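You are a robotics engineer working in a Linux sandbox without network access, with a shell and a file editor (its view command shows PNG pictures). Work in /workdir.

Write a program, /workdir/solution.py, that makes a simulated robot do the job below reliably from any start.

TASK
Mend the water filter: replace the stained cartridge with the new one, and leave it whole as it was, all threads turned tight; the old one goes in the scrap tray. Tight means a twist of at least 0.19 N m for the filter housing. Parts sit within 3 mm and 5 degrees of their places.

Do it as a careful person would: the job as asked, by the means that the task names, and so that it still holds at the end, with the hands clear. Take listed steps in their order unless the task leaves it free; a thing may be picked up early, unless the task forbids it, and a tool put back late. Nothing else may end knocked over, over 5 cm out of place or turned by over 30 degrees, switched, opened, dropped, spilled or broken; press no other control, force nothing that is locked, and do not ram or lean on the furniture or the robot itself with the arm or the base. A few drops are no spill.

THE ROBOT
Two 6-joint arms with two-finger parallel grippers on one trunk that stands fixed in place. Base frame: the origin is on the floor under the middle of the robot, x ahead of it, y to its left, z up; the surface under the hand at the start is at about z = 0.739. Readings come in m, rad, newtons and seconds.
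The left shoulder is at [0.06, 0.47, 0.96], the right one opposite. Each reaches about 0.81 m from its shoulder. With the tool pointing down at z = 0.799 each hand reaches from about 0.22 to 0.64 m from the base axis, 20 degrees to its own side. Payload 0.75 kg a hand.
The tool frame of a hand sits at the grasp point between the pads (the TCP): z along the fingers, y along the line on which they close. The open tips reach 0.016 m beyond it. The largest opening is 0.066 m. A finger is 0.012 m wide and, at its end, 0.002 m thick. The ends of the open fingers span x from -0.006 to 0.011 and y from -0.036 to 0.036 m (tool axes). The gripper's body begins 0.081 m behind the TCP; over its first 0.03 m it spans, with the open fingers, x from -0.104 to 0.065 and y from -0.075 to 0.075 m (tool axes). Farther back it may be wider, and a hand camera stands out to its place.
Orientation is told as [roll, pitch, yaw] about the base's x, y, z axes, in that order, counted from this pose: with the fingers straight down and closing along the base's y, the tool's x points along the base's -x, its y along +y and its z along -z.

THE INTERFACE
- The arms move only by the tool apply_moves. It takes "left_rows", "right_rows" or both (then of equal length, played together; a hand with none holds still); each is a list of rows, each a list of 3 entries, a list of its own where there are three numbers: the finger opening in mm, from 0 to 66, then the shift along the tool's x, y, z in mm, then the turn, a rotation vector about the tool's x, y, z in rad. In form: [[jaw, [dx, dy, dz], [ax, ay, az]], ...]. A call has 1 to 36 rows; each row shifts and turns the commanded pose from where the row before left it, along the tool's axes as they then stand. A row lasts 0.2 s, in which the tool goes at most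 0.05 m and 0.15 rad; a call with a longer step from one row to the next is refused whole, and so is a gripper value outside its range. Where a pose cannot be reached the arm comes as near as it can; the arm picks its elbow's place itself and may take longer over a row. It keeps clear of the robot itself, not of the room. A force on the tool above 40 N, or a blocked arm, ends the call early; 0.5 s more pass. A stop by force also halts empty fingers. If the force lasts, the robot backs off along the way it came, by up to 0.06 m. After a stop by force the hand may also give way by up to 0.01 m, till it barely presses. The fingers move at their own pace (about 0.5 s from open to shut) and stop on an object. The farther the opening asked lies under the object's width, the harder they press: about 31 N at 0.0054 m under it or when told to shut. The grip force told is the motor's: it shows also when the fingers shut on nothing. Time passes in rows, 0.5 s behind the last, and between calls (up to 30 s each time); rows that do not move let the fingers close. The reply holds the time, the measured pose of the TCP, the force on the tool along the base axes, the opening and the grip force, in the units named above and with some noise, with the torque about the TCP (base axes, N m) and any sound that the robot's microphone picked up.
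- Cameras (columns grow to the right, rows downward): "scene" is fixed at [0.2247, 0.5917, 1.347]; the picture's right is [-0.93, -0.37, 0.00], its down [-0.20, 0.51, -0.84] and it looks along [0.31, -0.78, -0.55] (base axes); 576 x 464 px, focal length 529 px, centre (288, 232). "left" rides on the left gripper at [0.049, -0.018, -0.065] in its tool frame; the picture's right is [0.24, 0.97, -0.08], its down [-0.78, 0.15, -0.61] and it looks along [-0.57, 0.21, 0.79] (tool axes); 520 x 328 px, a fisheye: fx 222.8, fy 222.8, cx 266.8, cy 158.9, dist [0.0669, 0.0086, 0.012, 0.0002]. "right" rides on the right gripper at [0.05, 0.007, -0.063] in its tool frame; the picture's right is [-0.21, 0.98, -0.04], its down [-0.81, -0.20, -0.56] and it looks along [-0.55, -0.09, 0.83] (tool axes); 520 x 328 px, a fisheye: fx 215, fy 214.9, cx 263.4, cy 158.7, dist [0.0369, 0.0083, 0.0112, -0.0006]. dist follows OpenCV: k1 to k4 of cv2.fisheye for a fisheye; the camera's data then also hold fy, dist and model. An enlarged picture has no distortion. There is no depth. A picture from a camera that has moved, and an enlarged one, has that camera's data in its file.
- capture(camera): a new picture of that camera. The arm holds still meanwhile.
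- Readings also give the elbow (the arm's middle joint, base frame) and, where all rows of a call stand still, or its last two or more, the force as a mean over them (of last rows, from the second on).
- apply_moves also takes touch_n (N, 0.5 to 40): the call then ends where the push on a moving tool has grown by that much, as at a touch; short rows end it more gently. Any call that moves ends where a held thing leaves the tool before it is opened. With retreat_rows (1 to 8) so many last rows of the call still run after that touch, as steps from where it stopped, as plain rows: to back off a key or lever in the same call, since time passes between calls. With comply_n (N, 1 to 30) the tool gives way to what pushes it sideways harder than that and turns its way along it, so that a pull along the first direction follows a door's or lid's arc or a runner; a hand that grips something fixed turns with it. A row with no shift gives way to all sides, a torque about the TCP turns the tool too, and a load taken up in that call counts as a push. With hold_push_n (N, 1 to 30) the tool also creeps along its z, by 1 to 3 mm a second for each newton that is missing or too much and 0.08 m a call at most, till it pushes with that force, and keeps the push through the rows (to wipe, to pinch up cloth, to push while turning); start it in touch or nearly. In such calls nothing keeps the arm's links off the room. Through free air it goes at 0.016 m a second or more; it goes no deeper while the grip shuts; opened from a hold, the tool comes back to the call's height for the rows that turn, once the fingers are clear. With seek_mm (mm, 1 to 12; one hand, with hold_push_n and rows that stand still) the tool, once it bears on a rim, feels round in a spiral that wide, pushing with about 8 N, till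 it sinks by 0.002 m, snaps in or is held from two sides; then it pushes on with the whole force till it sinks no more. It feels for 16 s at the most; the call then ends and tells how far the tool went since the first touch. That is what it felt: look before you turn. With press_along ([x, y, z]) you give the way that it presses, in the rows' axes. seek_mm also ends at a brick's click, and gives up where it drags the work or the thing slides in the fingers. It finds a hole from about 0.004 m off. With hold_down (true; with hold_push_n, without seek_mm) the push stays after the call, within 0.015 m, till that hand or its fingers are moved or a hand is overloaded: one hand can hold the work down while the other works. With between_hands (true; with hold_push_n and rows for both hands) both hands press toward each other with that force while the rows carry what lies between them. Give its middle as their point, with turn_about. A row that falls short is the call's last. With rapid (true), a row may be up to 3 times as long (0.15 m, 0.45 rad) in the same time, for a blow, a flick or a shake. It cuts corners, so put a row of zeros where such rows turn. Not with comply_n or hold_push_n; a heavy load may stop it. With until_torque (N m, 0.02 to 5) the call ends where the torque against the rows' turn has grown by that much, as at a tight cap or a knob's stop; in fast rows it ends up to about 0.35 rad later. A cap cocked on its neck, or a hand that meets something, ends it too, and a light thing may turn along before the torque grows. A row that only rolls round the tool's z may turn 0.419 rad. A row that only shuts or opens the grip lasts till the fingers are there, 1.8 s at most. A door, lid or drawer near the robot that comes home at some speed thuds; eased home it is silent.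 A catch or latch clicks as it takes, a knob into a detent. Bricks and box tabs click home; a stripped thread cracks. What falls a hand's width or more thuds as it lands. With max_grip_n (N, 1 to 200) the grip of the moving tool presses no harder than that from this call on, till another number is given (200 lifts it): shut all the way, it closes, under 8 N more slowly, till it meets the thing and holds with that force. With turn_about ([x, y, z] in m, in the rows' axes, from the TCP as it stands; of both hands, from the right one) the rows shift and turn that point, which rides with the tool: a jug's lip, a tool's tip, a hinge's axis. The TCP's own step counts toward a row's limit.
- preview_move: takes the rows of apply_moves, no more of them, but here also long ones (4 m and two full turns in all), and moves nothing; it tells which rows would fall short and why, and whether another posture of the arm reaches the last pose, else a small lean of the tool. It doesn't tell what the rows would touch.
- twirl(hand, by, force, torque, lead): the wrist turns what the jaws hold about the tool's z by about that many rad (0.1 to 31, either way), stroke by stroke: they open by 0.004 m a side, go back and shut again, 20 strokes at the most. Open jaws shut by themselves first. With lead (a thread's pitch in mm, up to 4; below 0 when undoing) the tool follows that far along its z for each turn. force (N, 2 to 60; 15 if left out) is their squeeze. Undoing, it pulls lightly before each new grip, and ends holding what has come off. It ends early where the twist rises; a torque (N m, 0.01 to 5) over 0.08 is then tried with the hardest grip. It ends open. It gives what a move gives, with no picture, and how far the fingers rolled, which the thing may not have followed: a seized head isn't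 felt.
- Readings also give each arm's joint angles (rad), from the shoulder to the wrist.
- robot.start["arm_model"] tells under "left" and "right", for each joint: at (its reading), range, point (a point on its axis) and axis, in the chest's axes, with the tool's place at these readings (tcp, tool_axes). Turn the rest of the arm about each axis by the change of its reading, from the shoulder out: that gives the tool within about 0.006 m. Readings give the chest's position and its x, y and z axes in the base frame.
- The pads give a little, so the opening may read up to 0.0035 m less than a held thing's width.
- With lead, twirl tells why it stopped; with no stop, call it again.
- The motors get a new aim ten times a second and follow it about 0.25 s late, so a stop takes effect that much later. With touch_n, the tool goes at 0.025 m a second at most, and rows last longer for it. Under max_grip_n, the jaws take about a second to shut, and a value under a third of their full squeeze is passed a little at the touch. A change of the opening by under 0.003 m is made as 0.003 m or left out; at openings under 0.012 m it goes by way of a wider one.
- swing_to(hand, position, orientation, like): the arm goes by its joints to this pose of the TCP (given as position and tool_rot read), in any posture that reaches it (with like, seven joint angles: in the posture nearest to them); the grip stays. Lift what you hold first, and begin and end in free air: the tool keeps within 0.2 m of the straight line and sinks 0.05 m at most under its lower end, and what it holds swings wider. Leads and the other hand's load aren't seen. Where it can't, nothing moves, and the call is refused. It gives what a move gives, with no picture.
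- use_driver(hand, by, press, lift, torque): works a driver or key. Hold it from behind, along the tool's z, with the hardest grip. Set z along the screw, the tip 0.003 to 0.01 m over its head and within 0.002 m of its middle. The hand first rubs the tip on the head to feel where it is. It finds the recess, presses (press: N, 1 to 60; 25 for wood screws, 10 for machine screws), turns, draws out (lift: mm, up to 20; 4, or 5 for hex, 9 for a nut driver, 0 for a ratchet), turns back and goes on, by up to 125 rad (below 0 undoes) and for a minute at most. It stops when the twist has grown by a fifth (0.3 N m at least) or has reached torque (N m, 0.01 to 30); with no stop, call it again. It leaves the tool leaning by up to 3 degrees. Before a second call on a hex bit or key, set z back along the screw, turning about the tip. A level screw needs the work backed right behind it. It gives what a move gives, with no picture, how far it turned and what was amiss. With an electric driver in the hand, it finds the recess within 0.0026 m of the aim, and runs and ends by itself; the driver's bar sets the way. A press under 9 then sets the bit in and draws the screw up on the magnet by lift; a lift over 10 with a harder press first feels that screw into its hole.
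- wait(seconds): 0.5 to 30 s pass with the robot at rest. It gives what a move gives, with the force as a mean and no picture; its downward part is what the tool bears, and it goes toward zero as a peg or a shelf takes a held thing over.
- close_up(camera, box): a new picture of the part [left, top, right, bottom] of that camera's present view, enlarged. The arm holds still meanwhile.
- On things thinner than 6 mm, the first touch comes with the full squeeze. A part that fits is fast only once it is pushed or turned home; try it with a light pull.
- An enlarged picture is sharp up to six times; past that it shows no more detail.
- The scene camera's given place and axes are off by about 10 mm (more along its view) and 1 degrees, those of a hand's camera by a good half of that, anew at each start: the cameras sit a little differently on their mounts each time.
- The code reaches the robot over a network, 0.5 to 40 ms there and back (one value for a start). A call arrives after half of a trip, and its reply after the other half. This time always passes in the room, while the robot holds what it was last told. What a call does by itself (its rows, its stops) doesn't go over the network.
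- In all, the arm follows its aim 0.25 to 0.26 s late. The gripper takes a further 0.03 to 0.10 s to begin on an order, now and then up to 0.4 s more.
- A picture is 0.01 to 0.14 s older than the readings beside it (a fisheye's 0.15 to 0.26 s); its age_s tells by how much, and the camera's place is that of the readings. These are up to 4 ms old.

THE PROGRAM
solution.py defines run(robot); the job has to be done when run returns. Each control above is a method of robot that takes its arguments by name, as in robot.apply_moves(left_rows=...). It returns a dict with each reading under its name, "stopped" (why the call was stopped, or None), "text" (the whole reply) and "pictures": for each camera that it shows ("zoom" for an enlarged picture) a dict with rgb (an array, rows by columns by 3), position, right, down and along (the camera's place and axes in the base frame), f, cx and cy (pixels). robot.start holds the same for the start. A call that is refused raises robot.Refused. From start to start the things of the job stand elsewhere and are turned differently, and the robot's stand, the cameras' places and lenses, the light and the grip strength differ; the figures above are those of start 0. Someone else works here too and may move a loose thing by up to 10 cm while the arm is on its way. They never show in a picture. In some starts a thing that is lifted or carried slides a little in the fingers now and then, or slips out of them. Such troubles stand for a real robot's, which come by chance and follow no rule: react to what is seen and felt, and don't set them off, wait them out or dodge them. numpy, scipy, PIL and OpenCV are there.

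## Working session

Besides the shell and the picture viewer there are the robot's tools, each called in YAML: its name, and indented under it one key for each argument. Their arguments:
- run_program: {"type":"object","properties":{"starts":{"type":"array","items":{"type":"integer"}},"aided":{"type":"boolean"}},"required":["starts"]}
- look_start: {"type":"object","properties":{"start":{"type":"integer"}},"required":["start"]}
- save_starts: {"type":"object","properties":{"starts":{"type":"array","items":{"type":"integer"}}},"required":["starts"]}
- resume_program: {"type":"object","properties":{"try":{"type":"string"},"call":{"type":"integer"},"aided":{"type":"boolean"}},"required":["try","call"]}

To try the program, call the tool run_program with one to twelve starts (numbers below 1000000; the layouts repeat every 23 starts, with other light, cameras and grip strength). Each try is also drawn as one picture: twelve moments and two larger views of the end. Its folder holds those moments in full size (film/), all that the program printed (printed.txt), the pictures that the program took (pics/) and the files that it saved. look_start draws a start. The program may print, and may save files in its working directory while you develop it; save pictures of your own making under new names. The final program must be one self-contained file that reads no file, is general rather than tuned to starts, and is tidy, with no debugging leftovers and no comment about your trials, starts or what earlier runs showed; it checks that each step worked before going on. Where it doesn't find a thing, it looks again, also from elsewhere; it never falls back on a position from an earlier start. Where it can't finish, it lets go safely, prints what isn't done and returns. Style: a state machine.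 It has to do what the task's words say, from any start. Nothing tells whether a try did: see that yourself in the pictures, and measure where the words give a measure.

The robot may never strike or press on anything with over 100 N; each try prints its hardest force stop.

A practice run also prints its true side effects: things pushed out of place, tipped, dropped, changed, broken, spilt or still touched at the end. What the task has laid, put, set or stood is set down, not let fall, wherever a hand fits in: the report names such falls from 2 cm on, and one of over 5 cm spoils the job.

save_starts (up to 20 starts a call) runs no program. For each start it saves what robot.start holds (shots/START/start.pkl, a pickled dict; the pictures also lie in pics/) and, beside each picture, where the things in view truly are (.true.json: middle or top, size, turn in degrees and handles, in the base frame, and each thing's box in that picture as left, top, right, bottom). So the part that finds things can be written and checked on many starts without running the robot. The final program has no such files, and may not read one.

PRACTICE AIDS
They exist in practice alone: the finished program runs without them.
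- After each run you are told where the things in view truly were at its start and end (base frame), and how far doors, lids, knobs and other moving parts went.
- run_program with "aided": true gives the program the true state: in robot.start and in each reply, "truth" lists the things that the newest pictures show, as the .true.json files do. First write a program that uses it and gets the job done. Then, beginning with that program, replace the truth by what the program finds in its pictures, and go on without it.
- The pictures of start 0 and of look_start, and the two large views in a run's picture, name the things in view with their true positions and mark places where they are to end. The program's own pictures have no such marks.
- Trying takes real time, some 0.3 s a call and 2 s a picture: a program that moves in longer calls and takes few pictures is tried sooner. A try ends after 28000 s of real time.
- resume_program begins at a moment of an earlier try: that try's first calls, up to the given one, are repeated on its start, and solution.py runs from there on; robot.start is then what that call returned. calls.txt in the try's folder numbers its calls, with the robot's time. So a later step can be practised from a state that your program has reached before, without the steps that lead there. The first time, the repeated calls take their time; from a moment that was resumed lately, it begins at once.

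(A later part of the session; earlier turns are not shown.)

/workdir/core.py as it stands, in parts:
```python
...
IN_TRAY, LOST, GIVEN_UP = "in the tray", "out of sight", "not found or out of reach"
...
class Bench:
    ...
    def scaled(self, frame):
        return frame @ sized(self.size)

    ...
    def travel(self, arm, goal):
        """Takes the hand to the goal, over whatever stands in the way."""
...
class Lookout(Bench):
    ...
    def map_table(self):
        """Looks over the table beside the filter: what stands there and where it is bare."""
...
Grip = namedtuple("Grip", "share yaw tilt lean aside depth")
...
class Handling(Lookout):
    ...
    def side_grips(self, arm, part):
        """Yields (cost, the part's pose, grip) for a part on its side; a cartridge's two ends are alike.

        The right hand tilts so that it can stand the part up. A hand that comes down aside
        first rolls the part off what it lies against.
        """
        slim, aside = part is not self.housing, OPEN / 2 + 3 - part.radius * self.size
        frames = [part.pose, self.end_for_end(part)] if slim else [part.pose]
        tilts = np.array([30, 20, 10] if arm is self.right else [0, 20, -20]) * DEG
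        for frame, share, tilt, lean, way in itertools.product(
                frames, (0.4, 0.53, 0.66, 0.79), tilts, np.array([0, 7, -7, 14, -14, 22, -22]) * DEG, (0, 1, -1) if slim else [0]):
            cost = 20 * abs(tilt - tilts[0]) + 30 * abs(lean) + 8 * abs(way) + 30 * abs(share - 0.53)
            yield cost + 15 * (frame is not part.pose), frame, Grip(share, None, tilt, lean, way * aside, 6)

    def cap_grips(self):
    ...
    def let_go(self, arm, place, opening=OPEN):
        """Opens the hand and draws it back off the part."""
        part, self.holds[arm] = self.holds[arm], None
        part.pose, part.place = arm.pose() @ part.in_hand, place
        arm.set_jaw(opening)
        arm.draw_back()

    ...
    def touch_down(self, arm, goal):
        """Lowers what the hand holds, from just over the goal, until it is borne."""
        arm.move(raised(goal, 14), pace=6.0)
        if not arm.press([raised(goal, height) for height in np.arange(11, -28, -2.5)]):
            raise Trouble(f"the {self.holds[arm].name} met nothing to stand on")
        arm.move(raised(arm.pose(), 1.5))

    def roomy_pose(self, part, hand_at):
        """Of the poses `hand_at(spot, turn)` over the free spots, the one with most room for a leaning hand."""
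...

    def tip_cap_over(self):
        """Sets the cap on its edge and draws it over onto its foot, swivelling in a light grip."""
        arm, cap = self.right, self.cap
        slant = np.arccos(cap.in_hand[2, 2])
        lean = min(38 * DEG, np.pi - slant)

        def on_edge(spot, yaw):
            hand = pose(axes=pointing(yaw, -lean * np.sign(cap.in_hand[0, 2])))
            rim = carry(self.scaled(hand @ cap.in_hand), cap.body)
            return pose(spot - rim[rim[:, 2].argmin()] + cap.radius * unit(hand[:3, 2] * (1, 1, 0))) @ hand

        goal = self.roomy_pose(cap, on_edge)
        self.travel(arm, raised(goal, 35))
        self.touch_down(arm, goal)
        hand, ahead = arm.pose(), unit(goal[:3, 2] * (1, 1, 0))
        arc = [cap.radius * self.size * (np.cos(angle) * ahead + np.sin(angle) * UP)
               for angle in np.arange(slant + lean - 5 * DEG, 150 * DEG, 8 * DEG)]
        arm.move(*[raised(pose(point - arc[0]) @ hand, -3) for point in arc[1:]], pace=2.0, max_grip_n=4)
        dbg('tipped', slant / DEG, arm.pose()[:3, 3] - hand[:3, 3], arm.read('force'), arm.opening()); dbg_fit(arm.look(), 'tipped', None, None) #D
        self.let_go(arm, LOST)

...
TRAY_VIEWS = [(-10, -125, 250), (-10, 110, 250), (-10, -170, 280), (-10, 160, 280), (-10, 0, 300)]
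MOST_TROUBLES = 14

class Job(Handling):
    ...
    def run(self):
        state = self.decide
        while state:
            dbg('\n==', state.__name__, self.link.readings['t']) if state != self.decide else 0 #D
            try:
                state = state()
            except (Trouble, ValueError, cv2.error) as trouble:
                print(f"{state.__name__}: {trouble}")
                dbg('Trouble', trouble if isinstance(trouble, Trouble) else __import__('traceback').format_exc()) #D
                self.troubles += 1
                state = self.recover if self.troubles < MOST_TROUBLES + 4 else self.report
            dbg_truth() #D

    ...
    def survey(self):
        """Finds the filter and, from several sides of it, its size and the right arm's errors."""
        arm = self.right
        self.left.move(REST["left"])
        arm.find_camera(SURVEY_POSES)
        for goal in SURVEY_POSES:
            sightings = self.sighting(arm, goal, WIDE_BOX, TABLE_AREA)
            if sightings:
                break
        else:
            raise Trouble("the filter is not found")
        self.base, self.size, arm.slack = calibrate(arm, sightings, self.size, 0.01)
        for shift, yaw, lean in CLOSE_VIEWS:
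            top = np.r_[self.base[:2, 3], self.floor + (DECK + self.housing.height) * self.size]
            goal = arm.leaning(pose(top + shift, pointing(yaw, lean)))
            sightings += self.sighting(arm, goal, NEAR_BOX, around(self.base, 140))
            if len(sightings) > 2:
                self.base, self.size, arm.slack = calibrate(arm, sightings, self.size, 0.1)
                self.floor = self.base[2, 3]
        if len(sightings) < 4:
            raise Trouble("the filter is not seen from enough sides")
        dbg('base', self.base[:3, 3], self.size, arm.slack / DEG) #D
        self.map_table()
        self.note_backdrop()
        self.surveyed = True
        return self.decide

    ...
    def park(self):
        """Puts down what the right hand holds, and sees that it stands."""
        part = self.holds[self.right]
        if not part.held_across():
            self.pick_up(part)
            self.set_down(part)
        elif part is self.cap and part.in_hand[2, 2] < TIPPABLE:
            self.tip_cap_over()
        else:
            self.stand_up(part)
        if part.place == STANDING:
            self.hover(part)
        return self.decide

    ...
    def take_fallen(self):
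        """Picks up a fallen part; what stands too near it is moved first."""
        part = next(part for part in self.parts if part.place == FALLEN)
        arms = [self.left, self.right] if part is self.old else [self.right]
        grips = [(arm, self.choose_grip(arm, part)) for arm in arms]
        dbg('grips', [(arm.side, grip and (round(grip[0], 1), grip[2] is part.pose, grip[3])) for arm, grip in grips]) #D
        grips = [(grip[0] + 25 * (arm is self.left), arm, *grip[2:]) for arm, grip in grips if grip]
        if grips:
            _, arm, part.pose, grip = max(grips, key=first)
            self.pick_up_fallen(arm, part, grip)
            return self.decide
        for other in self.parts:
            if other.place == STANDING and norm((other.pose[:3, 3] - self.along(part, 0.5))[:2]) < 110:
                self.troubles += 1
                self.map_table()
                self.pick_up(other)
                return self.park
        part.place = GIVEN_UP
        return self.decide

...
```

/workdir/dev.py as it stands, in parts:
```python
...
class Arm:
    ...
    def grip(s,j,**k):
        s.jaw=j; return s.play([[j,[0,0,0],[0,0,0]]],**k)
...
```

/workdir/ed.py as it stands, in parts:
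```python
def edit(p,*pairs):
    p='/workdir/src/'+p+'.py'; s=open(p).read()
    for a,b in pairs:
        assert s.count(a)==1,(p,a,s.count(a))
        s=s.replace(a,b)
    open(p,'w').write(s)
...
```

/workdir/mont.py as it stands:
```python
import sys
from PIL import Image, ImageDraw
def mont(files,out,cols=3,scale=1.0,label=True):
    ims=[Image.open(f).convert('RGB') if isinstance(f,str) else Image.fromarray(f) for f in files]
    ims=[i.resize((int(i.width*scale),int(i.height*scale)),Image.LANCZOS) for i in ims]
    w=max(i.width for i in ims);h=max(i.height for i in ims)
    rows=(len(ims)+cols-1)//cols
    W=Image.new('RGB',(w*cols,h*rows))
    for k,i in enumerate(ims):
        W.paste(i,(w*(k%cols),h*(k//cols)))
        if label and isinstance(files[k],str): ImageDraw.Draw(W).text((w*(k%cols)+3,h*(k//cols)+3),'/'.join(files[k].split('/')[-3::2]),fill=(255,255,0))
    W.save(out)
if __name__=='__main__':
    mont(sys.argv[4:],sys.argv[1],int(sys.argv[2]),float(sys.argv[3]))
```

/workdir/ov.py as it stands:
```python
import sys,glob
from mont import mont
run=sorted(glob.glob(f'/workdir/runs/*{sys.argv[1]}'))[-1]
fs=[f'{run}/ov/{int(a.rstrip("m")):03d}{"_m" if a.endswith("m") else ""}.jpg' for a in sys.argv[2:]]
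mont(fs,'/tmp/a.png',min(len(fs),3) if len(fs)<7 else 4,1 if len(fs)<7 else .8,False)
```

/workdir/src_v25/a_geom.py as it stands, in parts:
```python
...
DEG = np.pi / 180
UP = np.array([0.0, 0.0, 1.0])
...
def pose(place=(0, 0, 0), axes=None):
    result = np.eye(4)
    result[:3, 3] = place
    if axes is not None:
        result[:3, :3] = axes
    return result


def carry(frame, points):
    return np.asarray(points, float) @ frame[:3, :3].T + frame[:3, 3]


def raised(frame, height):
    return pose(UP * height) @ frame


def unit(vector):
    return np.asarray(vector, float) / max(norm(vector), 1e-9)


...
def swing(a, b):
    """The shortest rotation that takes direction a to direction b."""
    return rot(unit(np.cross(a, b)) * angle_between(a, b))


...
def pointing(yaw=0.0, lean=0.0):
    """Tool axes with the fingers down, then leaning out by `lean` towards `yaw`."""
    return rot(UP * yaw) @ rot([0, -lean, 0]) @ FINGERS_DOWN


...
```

```bash
cd /workdir && cat src/d_arm.py src/e_calib.py
```

```text
# -------------------------------------------------------------------- arms

JOINTS = [0, 1, 3, 4, 5, 6]
PITCHING = np.array([0, 1, 1, 0, 1, 0])
OPEN, TIP, WRIST, REACH = 66.0, 16.0, 200.0, 595.0
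TRUNK_FRONT, TRUNK_TOP = 200.0, 870.0
HAND_BOXES = np.array([[(-8, -36, -5), (12, 36, 16)], [(-20, -55, -45), (20, 55, -5)],
                       [(-30, -75, -81), (30, 75, -45)], [(30, -30, -81), (65, 30, -52)],
                       [(-45, -75, -220), (65, 75, -81)], [(-104, -35, -150), (-45, 35, -81)]], float)
DEAD_BAND = np.array([0.28, 1.5, 0.85, 0.33, 0.5, 0.2]) * DEG
WIDE_BOX, NEAR_BOX = [80, 20, 460, 220], [125, 0, 425, 230]
LONG_BOX, FINGER_BOX = [110, 0, 430, 290], [130, 30, 390, 290]
REST = {"left": pose((320, 260, 1070), pointing(-0.5, 0.2)), "right": pose((320, -250, 1070), pointing(0.5, 0.1))}


class Trouble(Exception):
    """A step did not work."""


class Link:
    """Passes calls on to the robot and keeps the newest readings."""

    def __init__(self, robot):
        self.robot = robot
        self.readings = dict(robot.start)

    def call(self, name, **arguments):
        try:
            reply = getattr(self.robot, name)(**arguments)
        except self.robot.Refused as refusal:
            raise Trouble(f"{name} was refused: {refusal}") from refusal
        self.readings.update(reply)
        return reply


class Arm:
    """One arm.

    `slack` is how far its joints truly stand from their readings, `lead` how far their aims
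    run ahead to take up friction, and `stand` where its own frame lies in the common one.
    """

    def __init__(self, link, side):
        self.link, self.side = link, side
        model = link.readings["arm_model"][side]
        chest = pose(1000 * np.array(link.readings["chest position"]),
                     rot(rotvec(np.array(link.readings["chest axes"]).T)))
        self.home = chest @ pose(1000 * np.array(model["tcp"]), rot(rotvec(np.array(model["tool_axes"]).T)))
        axes = np.array([chest[:3, :3] @ unit(model["axis"][k]) for k in JOINTS])
        self.senses = np.r_[np.ones(5), np.sign(axes[5] @ self.home[:3, 2])]  # the roll counts about the tool's z
        self.axes = self.senses[:, None] * axes
        self.pivots = carry(chest, 1000 * np.array(model["point"])[JOINTS])
        self.zero = self.senses * np.array(model["at"])[JOINTS]
        self.limits = np.sort(self.senses * np.array(model["range"])[JOINTS].T, 0)
        self.lens = link.readings["pictures"][side]
        self.stand = np.eye(4)
        self.slack = np.zeros(6)
        self.lead = np.zeros(6)
        self.mount = None
        self.jaw = OPEN

    @property
    def shoulder(self):
        return carry(self.stand, self.pivots[1])

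    def read(self, name):
        return np.array(self.link.readings[f"{self.side}_{name}"], float)

    def opening(self):
        return 1000 * float(self.read("opening"))

    def forward(self, joints):
        """The tool's pose at these joint angles, and how it changes with each of them."""
        frame, pivots, axes = self.stand, [], []
        for pivot, axis, angle in zip(self.pivots, self.axes, joints - self.zero):
            pivots.append(carry(frame, pivot))
            axes.append(frame[:3, :3] @ axis)
            frame = frame @ about(pivot, rot(axis * angle))
        frame = frame @ self.home
        return frame, np.c_[np.cross(axes, frame[:3, 3] - pivots), 200 * np.array(axes)].T

    def solve(self, goal, joints):
        """The joint angles near `joints` that bring the tool to `goal`, or next to it."""
        for _ in range(40):
            frame, slopes = self.forward(joints)
            miss = np.r_[goal[:3, 3] - frame[:3, 3], 200 * rotvec(goal[:3, :3] @ frame[:3, :3].T)]
            if norm(miss) < 0.01:
                break
            step = np.linalg.solve(slopes.T @ slopes + (10 + 300 * norm(miss)) * np.eye(6), slopes.T @ miss)
            joints = joints + step
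            joints[2] = abs(joints[2])
        return joints

    def joints(self):
        axes = Rotation.from_euler("xyz", self.read("tool_rot")).as_matrix() @ FINGERS_DOWN
        return self.solve(self.stand @ pose(1000 * self.read("position"), axes),
                          self.senses * self.read("joint angles")[JOINTS])

    def pose(self):
        return self.forward(self.joints() + self.slack)[0]

    def upright(self, place, roll=0.0):
        """The tool at `place`, pointing down, with the wrist's roll reading about `roll`."""
        return pose(place, pointing(bearing(place - self.shoulder) - roll - self.slack[5]))

    def stretch(self, goal):
        return norm(carry(goal, -UP * WRIST) - self.shoulder)

    def strain(self, goal):
        """A small cost for poses with the arm folded or stretched, or the wrist rolled far."""
        roll = wrap(bearing(-goal[:3, 1]) + np.pi / 2 - bearing(carry(goal, -UP * WRIST) - self.shoulder))
        return abs(self.stretch(goal) - 440) / 25 + abs(roll)

    def leaning(self, goal, pivot=None):
        """The goal, leaned out about `pivot` as far as it takes to come within reach."""
        pivot = goal[:3, 3] if pivot is None else pivot
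        axis = unit(np.cross(pivot - self.shoulder, UP))
        leaned = (about(pivot, rot(axis * angle)) @ goal for angle in np.arange(0, 70, 0.25) * DEG)
        return next((frame for frame in leaned if self.stretch(frame) < REACH), goal)

    def eased(self, goal):
        """The goal, with the tool leaned out or turned downwards as far as it takes to get there."""
        down, joints = pose(goal[:3, 3], swing(goal[:3, 2], -UP) @ goal[:3, :3]), self.joints()
        for part in np.linspace(0, 1, 11):
            frame = self.leaning(between(goal, down, part))
            if self.is_easy(frame, joints):
                return frame
        return self.leaning(goal)

    def facing(self, target, distance, lean=0.0, aside=0.0):
        """A pose from which the camera sees `target` clear of the fingers."""
        axes = pointing(bearing(target - self.shoulder) + aside, lean)
        eye = np.array([50.0, 0, -64]) if self.mount is None else self.mount[:3, 3] * (1, 0, 1)
        sight = rot([0, 22.5 * DEG, 0]) @ (UP * TIP - eye)
        return self.leaning(pose(target - axes @ (eye + sight * (distance - eye[2]) / sight[2]), axes), target)

    def posture(self, goal, joints):
        """The readings at the goal on the way from `joints`, and how far the tool rolls; or None."""
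        axes = self.forward(joints + self.slack)[0][:3, :3]
        unrolled = pose(goal[:3, 3], swing(axes[:, 2], goal[:3, 2]) @ axes)
        end = self.solve(unrolled, joints + self.slack) - self.slack
        roll = wrap(end[5] + bearing((inv(unrolled) @ goal)[:3, 0])) - end[5]
        end[5] += roll
        short = norm(self.forward(end + self.slack)[0][:3, 3] - goal[:3, 3])
        return (end, roll) if short < 2 and (np.clip(end, *self.limits) == end).all() else None

    def is_easy(self, goal, joints):
        """Whether the tool gets to the goal with its wrist well bent and no joint near its end."""
        found = self.stretch(goal) < REACH and self.posture(goal, joints)
        return bool(found) and found[0][4] > 0.35 and abs(found[0] - self.limits)[:, :5].min() > 0.1

    def reaches(self, goal):
        """Whether the hand gets to the goal from above with ease, and is clear of the trunk there."""
        if not all(self.is_easy(frame, self.joints()) for frame in (goal, raised(goal, 70))):
            return False
        hand = carry(goal, [point for box in HAND_BOXES for point in itertools.product(*np.linspace(*box, 5).T)])
        return not ((hand[:, 0] < TRUNK_FRONT) & (hand[:, 2] < TRUNK_TOP)).any()

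    def route(self, goals, pace=25.0):
        """Joint readings along straight lines through the goals, a row apart."""
        route, here = [self.joints()], self.pose()
        for goal in goals:
            found = self.posture(goal, route[-1])
            if not found:
                raise Trouble(f"the {self.side} arm cannot reach {goal[:3, 3].round()}")
            roll = UP * found[1]
            turn = np.hypot(found[1], angle_between(here[:3, 2], goal[:3, 2]))
            count = int(max(norm(goal[:3, 3] - here[:3, 3]), 250 * turn) / pace) + 1
            for part in np.arange(1, count + 1) / count:
                frame = between(here, goal @ pose(axes=rot(-roll)), part) @ pose(axes=rot(part * roll))
                route.append(self.solve(frame, route[-1] + self.slack) - self.slack)
            here = goal
        return route

    def follow(self, route, relax=False, **options):
        frames = [self.forward(route[0] + self.lead)[0]]
        for before, joints in zip(route, route[1:]):
            self.lead = np.clip(self.lead + 3 * (joints - before), -0.35 * DEAD_BAND, 0.35 * DEAD_BAND)
            frames.append(self.forward(joints + self.lead)[0])
        if relax:
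            self.lead = self.lead * PITCHING
            frames.append(self.forward(route[-1] + self.lead)[0])
        steps = [inv(a) @ b for a, b in zip(frames, frames[1:])]
        return self.play([[self.jaw, step[:3, 3].tolist(), rotvec(step[:3, :3]).tolist()] for step in steps],
                         **options)

    def play(self, rows, **options):
        """Runs the rows. Tells whether a stop that was asked for ended them; any other is a trouble."""
        for start in range(0, len(rows), 36):
            reply = self.link.call("apply_moves", **{f"{self.side}_rows": rows[start:start + 36]}, **options)
            if reply["stopped"]:
                if {"until_torque", "touch_n"} & set(options) and "left the tool" not in reply["stopped"]:
                    return True
                raise Trouble(f"the {self.side} arm was stopped: {reply['stopped']}")
        return False

    def move(self, *goals, pace=25.0, **options):
        return self.follow(self.route(goals, pace), **options)

    def draw_back(self, pace=6.0):
        goals = [self.leaning(self.pose() @ pose(-UP * back)) for back in (50, 42, 35, 28, 20)]
        self.move(*[goal for goal in goals if self.posture(goal, self.joints())][:1], pace=pace)

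    def settle(self, goal):
        """Comes down to the goal with each joint running one way, so that its friction repeats."""
        route = self.route([self.leaning(raised(goal, 20))], 12.0)
        end = self.solve(goal, route[-1] + self.slack) - self.slack
        way = np.where(PITCHING, np.sign(end - route[-1]), 1)
        back = route[-1] - way * np.array([0.7, 1.2, 0.6, 1.2, 1.0, 1.2]) * DEG
        route = [joints + (back - route[-1]) * k / (len(route) - 1) for k, joints in enumerate(route)]
        route += [back + (end - back) * part for part in (0, 0.3, 0.55, 0.7, 0.8, 0.87, 0.93, 0.97, 1, 1)]
        self.follow(route, relax=True)

    def press(self, goals, force=5.0):
        """Steps down through the goals until something bears the hand. Tells whether something does."""
        aim, pushes = self.joints(), [self.read("force")[2]]
        for goal in goals:
            before, aim = aim, self.solve(goal, aim + self.slack) - self.slack
            self.follow([before, (before + aim) / 2, aim])
            dbg(f'{self.pose()[2,3]-goal[2,3]:.1f}/{self.read("force")[2]}', end=' ') #D
            if self.read("force")[2] > np.median(pushes) + force or self.pose()[2, 3] > goal[2, 3] + 10:
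                return True
            pushes.append(self.read("force")[2])
        return False

    def roll(self, angle, pace=0.4, sink=0.0, **options):
        count = int(abs(angle) / pace) + 1
        return self.play([[self.jaw, [0, 0, sink / count], [0, 0, angle / count]]] * count, **options)

    def stay(self, count=1, **options):
        return self.play([[self.jaw, [0, 0, 0], [0, 0, 0]]] * count, **options)

    def set_jaw(self, opening, **options):
        self.jaw = float(np.clip(opening, 0, OPEN))
        return self.stay(2, **options)

    def box_on(self, target, radius):
        """The part of the camera's picture that shows a ball around `target`."""
        sight, lens = carry(inv(self.pose() @ self.mount), target), self.lens
        middle = (lens["cx"], lens["cy"]) + lens["f"] * angle_between(sight, UP) * unit(sight[:2])
        half = np.clip(lens["f"] * radius / norm(sight), 45, 150)
        middle = np.clip(middle, half, np.array(np.shape(lens["rgb"])[1::-1]) - half)
        return np.r_[middle - half, middle + half].astype(int).tolist()

    def look(self, box=NEAR_BOX):
        self.link.call("wait", seconds=0.5)
        picture = self.link.call("close_up", camera=self.side, box=box)["pictures"]["zoom"]
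        if self.mount is None:
            return View(picture)
        hand = self.pose()
        view = View(picture, hand @ self.mount)
        view.covers = [view.pixels(carry(hand, finger(self.opening(), side, 1.8))) for side in (1, -1)]
        return view

    def find_camera(self, goals):
        """Finds where the camera sits on the hand, from the open fingers' outline at one of these poses."""
        found = []
        for goal in goals if self.mount is None else []:
            self.move(goal)
            view = self.look(FINGER_BOX)
            view.camera = inv(self.forward(self.joints())[0]) @ view.camera
            shape = [Piece("dark", finger(self.opening(), side), lambda c: c[:, 2] > 0) for side in (1, -1)]
            sight = unit(UP * TIP - view.camera[:3, 3])
            for depth in range(-16, 17, 4):
                start = view.slide(shape, pose(depth * sight), 12.0)
                fit = view.refine(shape, start, reaches=NEAR, shift=8.0, tilt=0.3 * DEG)
                if fit.good(0.55, 25):
                    found.append((fit.shares.mean(), inv(fit.pose) @ view.camera))
            if any(share > 0.93 for share, _ in found):
                break
        if found:
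            self.mount = max(found, key=first)[1]
            dbg('camera', self.side, max(found, key=first)[0], self.mount[:3, 3]) #D
        if self.mount is None:
            raise Trouble(f"the {self.side} camera does not see its fingers")


# ------------------------------------------------------------- calibration

OFFSET_SPREAD = np.array([0.5, 1.0, 1.5, 3.0, 3.0, 4.0]) * DEG
PLAY_SPREAD = np.array([0.7, 0.2, 0.3, 0.4, 0.4, 1.0]) * DEG


def calibrate(arm, sightings, size, size_spread):
    """The filter's pose and size, and the arm's mean slack, that explain all sightings.

    A sighting holds the joint readings and the camera's pose in the filter's own
    unscaled frame. One that disagrees with the others is struck from the list.
    """
    def unpack(x):
        return pose(x[:3], rot(UP * x[3])), x[4], x[5:]

    def misses(x):
        frame, factor, offsets = unpack(x)
        result = [offsets / OFFSET_SPREAD, [(factor - size) / size_spread]]
        for joints, camera in sightings:
            hand = frame @ pose(factor * camera[:3, 3], camera[:3, :3]) @ inv(arm.mount)
            expected, slopes = arm.forward(joints + offsets)
            miss = np.r_[hand[:3, 3] - expected[:3, 3], 200 * rotvec(hand[:3, :3] @ expected[:3, :3].T)]
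            scatter = (slopes * PLAY_SPREAD ** 2) @ slopes.T + np.eye(6)
            result.append(np.linalg.solve(np.linalg.cholesky(scatter), miss))
        return np.concatenate(result)

    joints, camera = sightings[-1]
    guess = arm.forward(joints)[0] @ arm.mount @ sized(size) @ inv(camera)
    start = np.r_[guess[:3, 3], bearing(guess[:3, 0]), size, np.zeros(6)]
    solved = least_squares(misses, start, loss="soft_l1", f_scale=2.0, x_scale="jac")
    dbg('calibration worst', abs(solved.fun).max()) #D
    if abs(solved.fun).max() < 3.5:
        return unpack(solved.x)
    if len(sightings) < 3:
        raise Trouble("the views of the filter do not agree")
    del sightings[norm(solved.fun[7:].reshape(-1, 6), axis=1).argmax()]
    return calibrate(arm, sightings, size, size_spread)
```

```bash
cd /workdir && ls runs/030_start144* runs/030_start144*/film; cat runs/030_start144*/printed.txt | tail -20; cat inject.py; cat devrun.py; cat off.py
```

```text
runs/030_start144:
calls.txt
dbg.txt
film
film.png
fits.pkl
log.pkl
ov
pics
printed.txt
solution.py

runs/030_start144/film:
00_0s.png
01_23s.png
02_43s.png
03_75s.png
04_99s.png
05_139s.png
06_165s.png
07_206s.png
08_242s.png
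09_304s.png
10_356s.png
11_440s.png
fit_housing: INJECTED drop of housing after 117 mm
END False ['in the tray', 'on the filter', 'on the filter', 'not found or out of reach']
"""practice only: lets a held part drop at a random moment"""
import numpy as np, core
def body(plan):
    def run(rb):
        rng=np.random.default_rng(int(np.asarray(rb.start['pictures']['scene']['rgb']).sum())+plan.get('seed',0))
        J=core.Job(rb); name,nth,lo,hi,*more=plan['drops'][rng.integers(len(plan['drops']))]
        tilt=more[0] if more else 0
        dist=rng.uniform(lo,hi); st=dict(done=False,count=0,was=False,run=0.0); play=core.Arm.play
        core.dbg('INJECT',name,nth,dist,tilt)
        def patched(arm,rows,**o):
            part=getattr(J,name); held=J.holds[arm] is part and part.place==core.IN_HAND and sum(p is part for p in J.holds.values())==1
            now=part.place==core.IN_HAND
            if now and not st['was']: st['count']+=1; st['run']=0.0
            st['was']=now
            if held and not st['done'] and st['count']==nth:
                for k,r in enumerate(rows):
                    st['run']+=np.linalg.norm(r[1])
                    if st['run']>dist:
                        st['done']=True
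                        if k: play(arm,rows[:k],**o)
                        key=arm.side+'_rows'
                        if tilt:
                            n=int(abs(tilt)/8)+1; s=np.radians(tilt)/n
                            arm.link.call('apply_moves',**{key:[[0,[0,0,0],[0,s,0]]]*n+[[66,[0,0,0],[0,0,0]]]*3+[[66,[0,0,0],[0,-s,0]]]*n})
                        else:
                            arm.link.call('apply_moves',**{key:[[66,r[1],r[2]] for r in rows[k:k+2]]})
                        arm.link.call('apply_moves',**{key:[[0,[0,0,0],[0,0,0]]]*2})
                        raise core.Trouble(f'INJECTED drop of {name} after {dist:.0f} mm')
            return play(arm,rows,**o)
        core.Arm.play=patched
        if plan.get('until'):
            setattr(J,plan["until"],lambda: print("REACHED"))
        J.report=lambda: print("END",J.tight,[p.place for p in J.parts])
        J.run()
    return run
import sys; sys.path.insert(0,'/workdir')
import numpy as np, cv2, os, traceback, pickle
import core
from core import *
np.set_printoptions(precision=2,suppress=True,linewidth=170)
class Rec:
    def __init__(s,robot,out):
        s.r=robot; s.log=[('start',{},robot.start)]; s.start=robot.start; s.Refused=robot.Refused; s.T={}; s.shown={}; s.n=-1; s.out=out
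    def __getattr__(s,n):
        def f(**k):
            o=getattr(s.r,n)(**k); s.log.append((n,k,o))
            if o['pictures']: s.n+=1
            for t in o.get('truth',[]): s.T[t['name']]=t
            ex=[l for l in o['text'].split('\n') if l and not l.startswith(('left_','right_','chest','t:','stops so far')) and 'joints allow' not in l]
            if ex and not o['pictures']: s.out('  !! call',len(s.log)-1,o.get('t'),ex)
            return o
        return f
def go(robot,body=None):
    f=open('dbg.txt','w')
    def out(*a,**k): print(*a,**k,file=f,flush=True)
    fits=[]
    rb=Rec(robot,out); os.makedirs('ov',exist_ok=True)
    def fit(view,tag,shape,ft):
        if ft is not None: fits.append((rb.n,tag,[(p.colour,p.corners,p.crisp) for p in shape],ft.pose,view.camera,list(view.covers)))
        if not hasattr(view,'im'): view.im=(255*(view.rgb/255.)**.65).astype(np.uint8); view.k=0; view.n=rb.n
        if ft is not None:
            for pts,n in view.outline(shape,ft.pose):
                for a in view.pixels(carry(ft.pose,pts)): cv2.circle(view.im,tuple(np.round(a).astype(int)),1,(255,255,0),-1)
            tag+=f' {ft.shares} {ft.counts}'
        view.k+=1; cv2.putText(view.im,f'{view.n} {tag}',(4,18*view.k),0,.55,(255,255,0),1,cv2.LINE_AA)
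        cv2.imwrite(f'ov/{view.n:03d}.jpg',view.im[...,::-1]); out('    pic',view.n,tag,'' if ft is not None else 'NONE')
    def truth(*names):
        for n,t in rb.T.items():
            if n in('filter housing','water filter','centring cap','new cartridge','stained cartridge','scrap tray'):
                l=(t['centre'],t['yaw'],t['tilt'],t['foot_top_z'])
                if n in names or (not names and rb.shown.get(n)!=l): out('   true',n,*l); rb.shown[n]=l
    core.dbg,core.dbg_fit,core.dbg_truth=out,fit,truth
    core.dbg_img=lambda im: cv2.imwrite(f'ov/{rb.n:03d}_m.jpg',im.astype(np.uint8))
    try: (body or core.run)(rb)
    except Exception as e: out(traceback.format_exc()); truth(); print('FAILED',repr(e))
    finally: pickle.dump(rb.log,open('log.pkl','wb')); pickle.dump(fits,open('fits.pkl','wb'))
"""offline helpers: replay a logged picture into core.Arm"""
import pickle, numpy as np, cv2
from core import *
from geo import bright
from mont import mont
np.set_printoptions(precision=2,suppress=True,linewidth=170)
class Fake:
    Refused=KeyError
    def __init__(s,run):
        s.log=pickle.load(open(f'/workdir/runs/{run}/log.pkl','rb'));s.start=s.log[0][2];s.pics=[];last=dict(s.start);s.T={}
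        for i,(n,k,o) in enumerate(s.log):
            last.update(o)
            for t in o.get('truth',[]): s.T[t['name']]=t
            if i and o['pictures']: s.pics.append((i,k.get('camera'),dict(last),dict(s.T)))
    def at(s,k): s.k=k; return s.pics[k][3]
    def close_up(s,**k): return s.pics[s.k][2]
def draw(view,items,sc=1,covers=()):
    im=cv2.resize(bright(view.rgb),None,fx=sc,fy=sc,interpolation=cv2.INTER_CUBIC)
    for shape,frame in items:
        for pts,n in view.outline(shape,frame,covers):
            for a in (view.pixels(carry(frame,pts))+.5)*sc-.5: cv2.circle(im,tuple(np.round(a).astype(int)),0 if sc<1.5 else 1,(255,255,0),-1)
    return im

Fake.wait=lambda s,**k:s.pics[s.k][2]

import glob,re
def logged(pat,tag,step=1):
    for d in sorted(glob.glob(f'/workdir/runs/{pat}')):
        try: fits=pickle.load(open(d+'/fits.pkl','rb'))
        except FileNotFoundError: continue
        fits=[f for f in fits if re.search(tag,f[1])][::step]
        if not fits: continue
        F=Fake(d.split('/')[-1])
        for n,t,shape,frame,cam,covers in fits:
            v=View(F.pics[n][2]['pictures']['zoom'],cam); v.covers=covers
            yield d.split('/')[-1],n,t,[Piece(c,p,lambda _,k=k:k) for c,p,k in shape],frame,v
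```

View /workdir/runs/030_start144/film/11_440s.png

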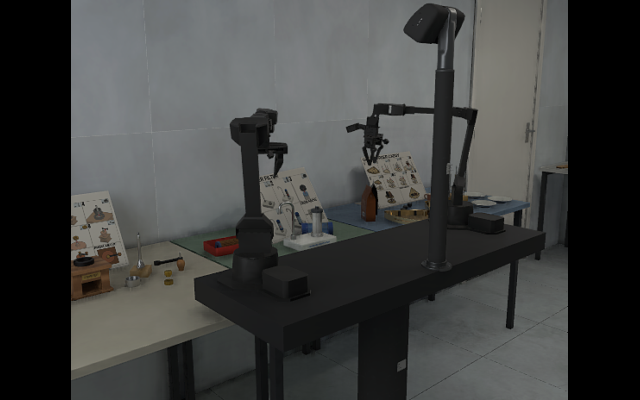

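```bash
cd /workdir && grep -n "^base\|true water\|true scrap" runs/030_start144/dbg.txt | head -5; grep -n "true scrap\|^== \|tray" runs/030_start147/dbg.txt | head -50
```

```text
14:base [464.75 -96.19 726.86] 1.0084505211131038 [-0.    0.84 -0.14 -0.81 -1.76 -0.67]
19:   true water filter [0.466, -0.037, 0.831] -90.0 0 [0.736, 0.927]
20:   true scrap tray [0.62, 0.221, 0.753] -95.0 0 [0.736, 0.771]
3:== survey 0.0
21:   true scrap tray [0.628, 0.116, 0.757] -100.0 0 [0.74, 0.775]
23:== survey_tray 23.6
30:tray [630.46 107.9  734.84] 79.50852966308594 (176.6993865966797, 132.85231018066406, np.True_)
32:== unscrew 48.9
45:== unscrew 80.1
58:== unscrew 111.0
71:== take_housing 141.5
112:== park 186.9
119:== recover 193.6
122:== search 197.3
129:== take_cap 201.6
147:== park 224.7
154:== hand_over 244.9
174:== scrap_old 290.2
176:    pic 54 tray [0.92] [165] 
177:tray shift [2.43 2.2  0.  ]
179:1.3/0.6 1.7/0.6 1.6/0.2 1.8/1.2 3.6/1.9 5.9/3.9 7.6/5.0 10.2/6.1     pic 55 tray [0.98] [161] 
180:tray shift [-12.73   7.88   0.  ]
182:ends in tray [ 51.35  11.99  25.8  -56.59  10.84  25.67] [88.35 66.43 35.  ]
184:   true scrap tray [0.616, 0.122, 0.757] -100.0 0 [0.74, 0.775]
186:== fit_new 319.9
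214:== fit_cap 373.0
242:== fit_housing 417.2
283:== screw_on 488.6
306:== tighten 547.6
320:== withdraw 575.5
322:== <lambda> 578.2
```

```bash
cd /workdir && sed -n 174,186p runs/030_start147/dbg.txt; python3 ov.py 030_start147 54 55 && cp /tmp/a.png /tmp/b.png; python3 ov.py 030_start144 76 77; grep -h "true scrap" runs/0[23]*/dbg.txt | wc -l; for d in runs/02[4-9]_* runs/030_*; do n=$(grep -c "true scrap" $d/dbg.txt 2>/dev/null); if [ "${n:-0}" -gt 1 ]; then echo $d; grep "true scrap\|^lay" $d/dbg.txt; fi; done | head -60
```

```text
== scrap_old 290.2
lay 5.274288738797772 [ 0.49 -0.09 -0.87]
    pic 54 tray [0.92] [165] 
tray shift [2.43 2.2  0.  ]
lay 12.833859063316648 [ 0.45 -0.09 -0.89]
1.3/0.6 1.7/0.6 1.6/0.2 1.8/1.2 3.6/1.9 5.9/3.9 7.6/5.0 10.2/6.1     pic 55 tray [0.98] [161] 
tray shift [-12.73   7.88   0.  ]
    pic 55 lying stained cartridge [1.   0.95] [29 19] 
ends in tray [ 51.35  11.99  25.8  -56.59  10.84  25.67] [88.35 66.43 35.  ]
   true stained cartridge [0.605, 0.125, 0.764] -9.0 90 [0.737, 0.79]
   true scrap tray [0.616, 0.122, 0.757] -100.0 0 [0.74, 0.775]

== fit_new 319.9
56
runs/030_start147
   true scrap tray [0.628, 0.116, 0.757] -100.0 0 [0.74, 0.775]
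lay 5.274288738797772 [ 0.49 -0.09 -0.87]
lay 12.833859063316648 [ 0.45 -0.09 -0.89]
   true scrap tray [0.616, 0.122, 0.757] -100.0 0 [0.74, 0.775]
```

View /tmp/a.png

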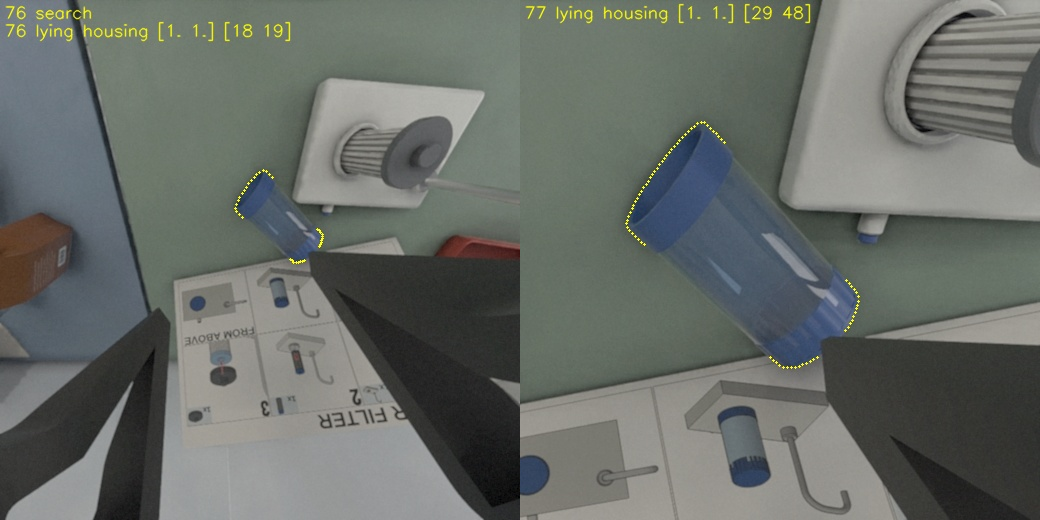

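View /tmp/b.png

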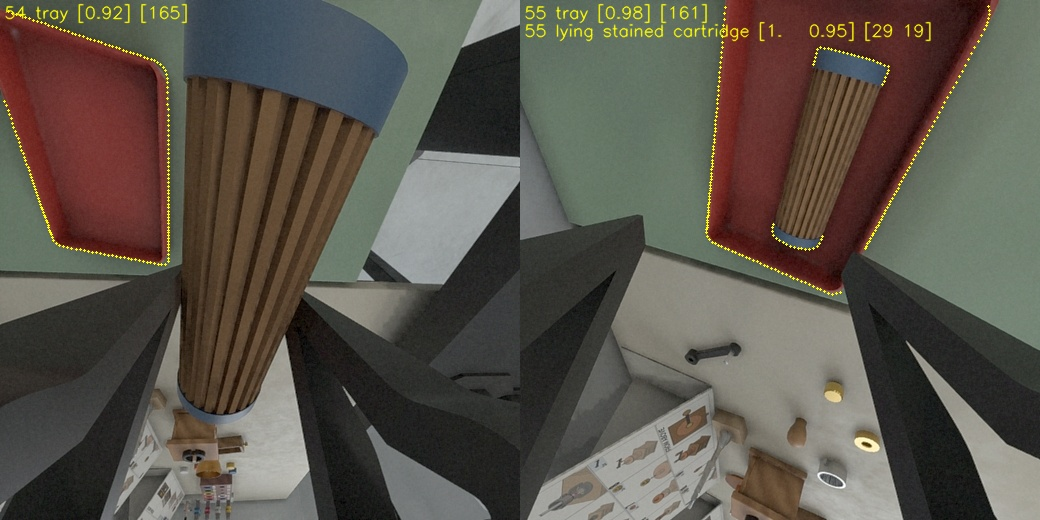

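```bash
cd /workdir && cat ed.py && cat src/a_geom.py src/b_shapes.py && python3 - <<'E'
from ed import *
edit('g_hands',
('''        The right hand tilts so that it can stand the part up. A hand that comes down aside
        first rolls the part off what it lies against.
''','''        The right hand tilts, where there is room, so that it can stand the part up. A hand
        that comes down aside first rolls the part off what it lies against.
'''),
('''        tilts = np.array([30, 20, 10] if arm is self.right else [0, 20, -20]) * DEG
        for frame, share, tilt, lean, way in itertools.product(
                frames, (0.4, 0.53, 0.66, 0.79), tilts, np.array([0, 7, -7, 14, -14, 22, -22]) * DEG, (0, 1, -1) if slim else [0]):
            cost = 20 * abs(tilt - tilts[0]) + 30 * abs(lean) + 8 * abs(way) + 30 * abs(share - 0.53)
            yield cost + 15 * (frame is not part.pose), frame, Grip(share, None, tilt, lean, way * aside, 6)
''','''        tilts = np.array([0, 20, -20] if arm is self.left else [30, 20, 10] if slim else [30, 20, 10, -5, -25]) * DEG
        leans, ways = np.array([0, 7, -7, 14, -14, 22, -22]) * DEG, (0, 1, -1) if slim else [0]
        for frame, share, tilt, lean, way in itertools.product(frames, (0.4, 0.53, 0.66, 0.79), tilts, leans, ways):
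            cost = 20 * abs(tilt - tilts[0]) + 30 * abs(lean) + 8 * abs(way) + 30 * abs(share - 0.53)
            cost += 15 * (frame is not part.pose) + 25 * (tilt < 0 and not slim)
            yield cost, frame, Grip(share, None, tilt, lean, way * aside, 6)
'''),
('''    def tip_cap_over(self):''','''    def lay_clear(self, part):
        """Lays a part that is held across on a free spot, where there is room for a better grip."""
        arm, middle = self.right, carry(self.scaled(part.in_hand), UP * part.height / 2)

        def lying(spot, yaw):
            axis = pointing(yaw) @ part.in_hand[:3, 2]
            axes = swing(axis, unit(axis * (1, 1, 0))) @ pointing(yaw)
            return pose(spot + UP * part.radius * self.size - axes @ middle, axes)

        goal = self.roomy_pose(part, lying)
        self.travel(arm, raised(goal, 35))
        self.touch_down(arm, goal)
        self.let_go(arm, LOST)

    def tip_cap_over(self):'''))
edit('h_job',
('''            self.tip_cap_over()
''','''            self.tip_cap_over()
        elif part is self.housing and part.in_hand[2, 2] > 0:
            self.lay_clear(part)
'''),
('''        arms = [self.left, self.right] if part is self.old else [self.right]
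''','''        self.troubles += 1
        arms = [self.left, self.right] if part is self.old else [self.right]
'''),
('''                self.troubles += 1
                self.map_table()''','''                self.map_table()'''),
('MOST_TROUBLES = 14','MOST_TROUBLES = 18'))
E
./build.sh
```

```text
def edit(p,*pairs):
    p='/workdir/src/'+p+'.py'; s=open(p).read()
    for a,b in pairs:
        assert s.count(a)==1,(p,a,s.count(a))
        s=s.replace(a,b)
    open(p,'w').write(s)
def swap(p,a,b,new):
    p='/workdir/src/'+p+'.py'; s=open(p).read(); i=s.index(a); j=s.index(b,i); open(p,'w').write(s[:i]+new+s[j:])
import itertools
import operator
from collections import namedtuple

import cv2
import numpy as np
from scipy.ndimage import map_coordinates
from scipy.optimize import least_squares
from scipy.spatial.transform import Rotation

# ---------------------------------------------------------------- geometry
# Lengths are in mm and angles in rad. A pose is a 4 x 4 matrix.

DEG = np.pi / 180
UP = np.array([0.0, 0.0, 1.0])
FINGERS_DOWN = np.diag([-1.0, 1.0, -1.0])
norm = np.linalg.norm
inv = np.linalg.inv
first = operator.itemgetter(0)


def rot(vector):
    return cv2.Rodrigues(np.asarray(vector, float))[0]


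def rotvec(matrix):
    return Rotation.from_matrix(matrix).as_rotvec()


def pose(place=(0, 0, 0), axes=None):
    result = np.eye(4)
    result[:3, 3] = place
    if axes is not None:
        result[:3, :3] = axes
    return result


def carry(frame, points):
    return np.asarray(points, float) @ frame[:3, :3].T + frame[:3, 3]


def raised(frame, height):
    return pose(UP * height) @ frame


def unit(vector):
    return np.asarray(vector, float) / max(norm(vector), 1e-9)


def angle_between(a, b):
    return np.arctan2(norm(np.cross(a, b)), np.dot(a, b))


def swing(a, b):
    """The shortest rotation that takes direction a to direction b."""
    return rot(unit(np.cross(a, b)) * angle_between(a, b))


def about(point, axes):
    """The rotation `axes` about `point`, as a pose."""
    return pose(point - axes @ point, axes)


def wrap(angle):
    return (angle + np.pi) % (2 * np.pi) - np.pi


def heading(angle):
    return np.array([np.cos(angle), np.sin(angle), 0.0])


def bearing(vector):
    return np.arctan2(vector[1], vector[0])


def pointing(yaw=0.0, lean=0.0):
    """Tool axes with the fingers down, then leaning out by `lean` towards `yaw`."""
    return rot(UP * yaw) @ rot([0, -lean, 0]) @ FINGERS_DOWN


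def between(a, b, part):
    turn = rotvec(b[:3, :3] @ a[:3, :3].T)
    return pose(a[:3, 3] + part * (b[:3, 3] - a[:3, 3]), rot(part * turn) @ a[:3, :3])


# ------------------------------------------------------------------ shapes
# A shape is a list of convex pieces, front to back. The filter's parts share one
# size factor, which is measured. Round parts have their origin in the middle of their foot.


class Piece:
    """A convex piece of one colour; only the outline at its `crisp` corners is an edge."""

    def __init__(self, colour, corners, crisp=None):
        self.colour = colour
        self.corners = np.asarray(corners, float)
        self.crisp = np.ones(len(corners), bool) if crisp is None else crisp(self.corners)


def lathe(*profile):
    angles = np.linspace(0, 2 * np.pi, 60, endpoint=False)
    return np.concatenate([np.c_[r * np.cos(angles), r * np.sin(angles), np.full(60, z)]
                           for r, z in profile])


def rounded_block(back, front, side, radius, *profile):
    centres = [(front - radius, side - radius), (back + radius, side - radius),
               (back + radius, radius - side), (front - radius, radius - side)]
    return np.array([(x, y, z) + (radius - inset) * heading((k + part) * np.pi / 2)
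                     for inset, z in profile for k, (x, y) in enumerate(centres)
                     for part in np.linspace(0, 1, 6)])


def finger(opening, side, length=1.0):
    tip = np.array([[-2, 0, 16], [8, 0, 16], [8, 1.72, 16], [-2, 1.72, 16]])
    root = np.array([[-13.1, 3, -15], [14, 3, -15], [14, 15.55, -15], [-13.1, 15.55, -15]])
    return (np.r_[tip, tip + length * (root - tip)] + (0, opening / 2, 0)) * (1, side, 1)


def screen(*profile):
    """A piece that only hides what lies behind it."""
    return Piece("dark", lathe(*profile), lambda c: np.zeros(len(c), bool))


def lifted(shape, height):
    return [Piece(piece.colour, piece.corners + UP * height, lambda _: piece.crisp) for piece in shape]


def corners_of(shape):
    return np.concatenate([piece.corners for piece in shape])


def sized(size):
    return np.diag([size, size, size, 1.0])


def rigid(frame):
    """A shape's pose without its size factor."""
    return pose(frame[:3, 3], frame[:3, :3] / norm(frame[:3, 0]))


def beside_block(points):
    """How far points, in the filter's own frame, lie outside its block as seen from above."""
    corners = corners_of(BLOCK)
    return np.maximum(corners.min(0) - points, points - corners.max(0))[..., :2].max(-1)


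def tray_shape(length, width):
    return [Piece("red", rounded_block(-length / 2, length / 2, width / 2, 9.0, (8, 0), (0, TRAY_RIM)))]


DECK, NECK_TOP, SPIGOT_TOP, TAP_TOP = 33.0, 46.0, 50.0, 191.0
SKIRT_TOP, KNOB_TOP, TRAY_FLOOR, TRAY_RIM = 11.4, 22.5, 4.0, 35.0
TAP_LINE = ([(-100, 23, z) for z in range(40, 155, 12)]
            + [(-137 + 37 * np.cos(a), 23, 150 + 37 * np.sin(a)) for a in np.linspace(0, 4.0, 13)])

BLOCK = [Piece("white", rounded_block(-128.8, 55.4, 58.0, 6.0,
                                      (3.7, 0), (0, 3.7), (0, DECK - 3.6), (3.6, DECK)))]
HOUSING_TOP = [Piece("blue", lathe((27.05, 130), (29, 128.1), (29, 118)), lambda c: c[:, 2] > 120)]
HOUSING_FOOT = [Piece("blue", lathe((29.4, 0), (29.9, 12), (29.9, 14), (29, 118)), lambda c: c[:, 2] < 13)]
CARTRIDGE_TOP = [Piece("navy", lathe((19.75, 106.8), (19.75, 98.8)), lambda c: c[:, 2] > 102)]
CARTRIDGE_FOOT = [Piece("blue", lathe((19.75, 0), (19.75, 8), (19, 98)), lambda c: c[:, 2] < 1)]
STAINED_PLEATS = [Piece("red", lathe((19, 8), (19, 98.8)))]
SKIRT = lathe((23.2, SKIRT_TOP), (23.8, SKIRT_TOP - 0.6), (23.8, 0))
CAP_TOP = [screen((7.5, SKIRT_TOP), (7.5, KNOB_TOP)), Piece("grey", SKIRT)]
CAP_SKIRT = CAP_TOP[1:] #D
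```

run_program:
  starts: [144]
  aided: true

```text
start 144: the program ran to its end; ended at 722 s after 537 calls; force stops 0; side effects: none; picture: runs/031_start144/film.png
truly, at the start (base frame, m): new cartridge middle [0.42, -0.335, 0.789], turned -47.0 degrees; filter housing middle [0.458, -0.097, 0.834], turned -90.0 degrees; stained cartridge middle [0.458, -0.097, 0.822], turned -90.0 degrees; scrap top [0.62, 0.221, 0.74], turned -95.0 degrees; water filter middle [0.466, -0.037, 0.831], turned -90.0 degrees; scrap tray middle [0.62, 0.221, 0.753], turned -95.0 degrees; leaflet middle [0.7, -0.127, 0.863], turned -76.0 degrees
truly, at the end (base frame, m): new cartridge middle [0.458, -0.097, 0.822], turned -25.0 degrees; filter housing middle [0.458, -0.097, 0.834], turned 26.0 degrees; stained cartridge middle [0.605, 0.217, 0.759], turned -5.0 degrees; scrap top [0.618, 0.221, 0.74], turned -95.0 degrees; water filter middle [0.466, -0.038, 0.831], turned -90.0 degrees; crank grip middle [0.526, 0.47, 0.755], turned -114.0 degrees
fit_housing: INJECTED drop of housing after 117 mm
take_fallen: the housing is not seen where it was
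take_fallen: the housing is not seen where it was
The housing is tightened with 0.36 N m.
END True ['in the tray', 'on the filter', 'on the filter', 'on the filter']
```

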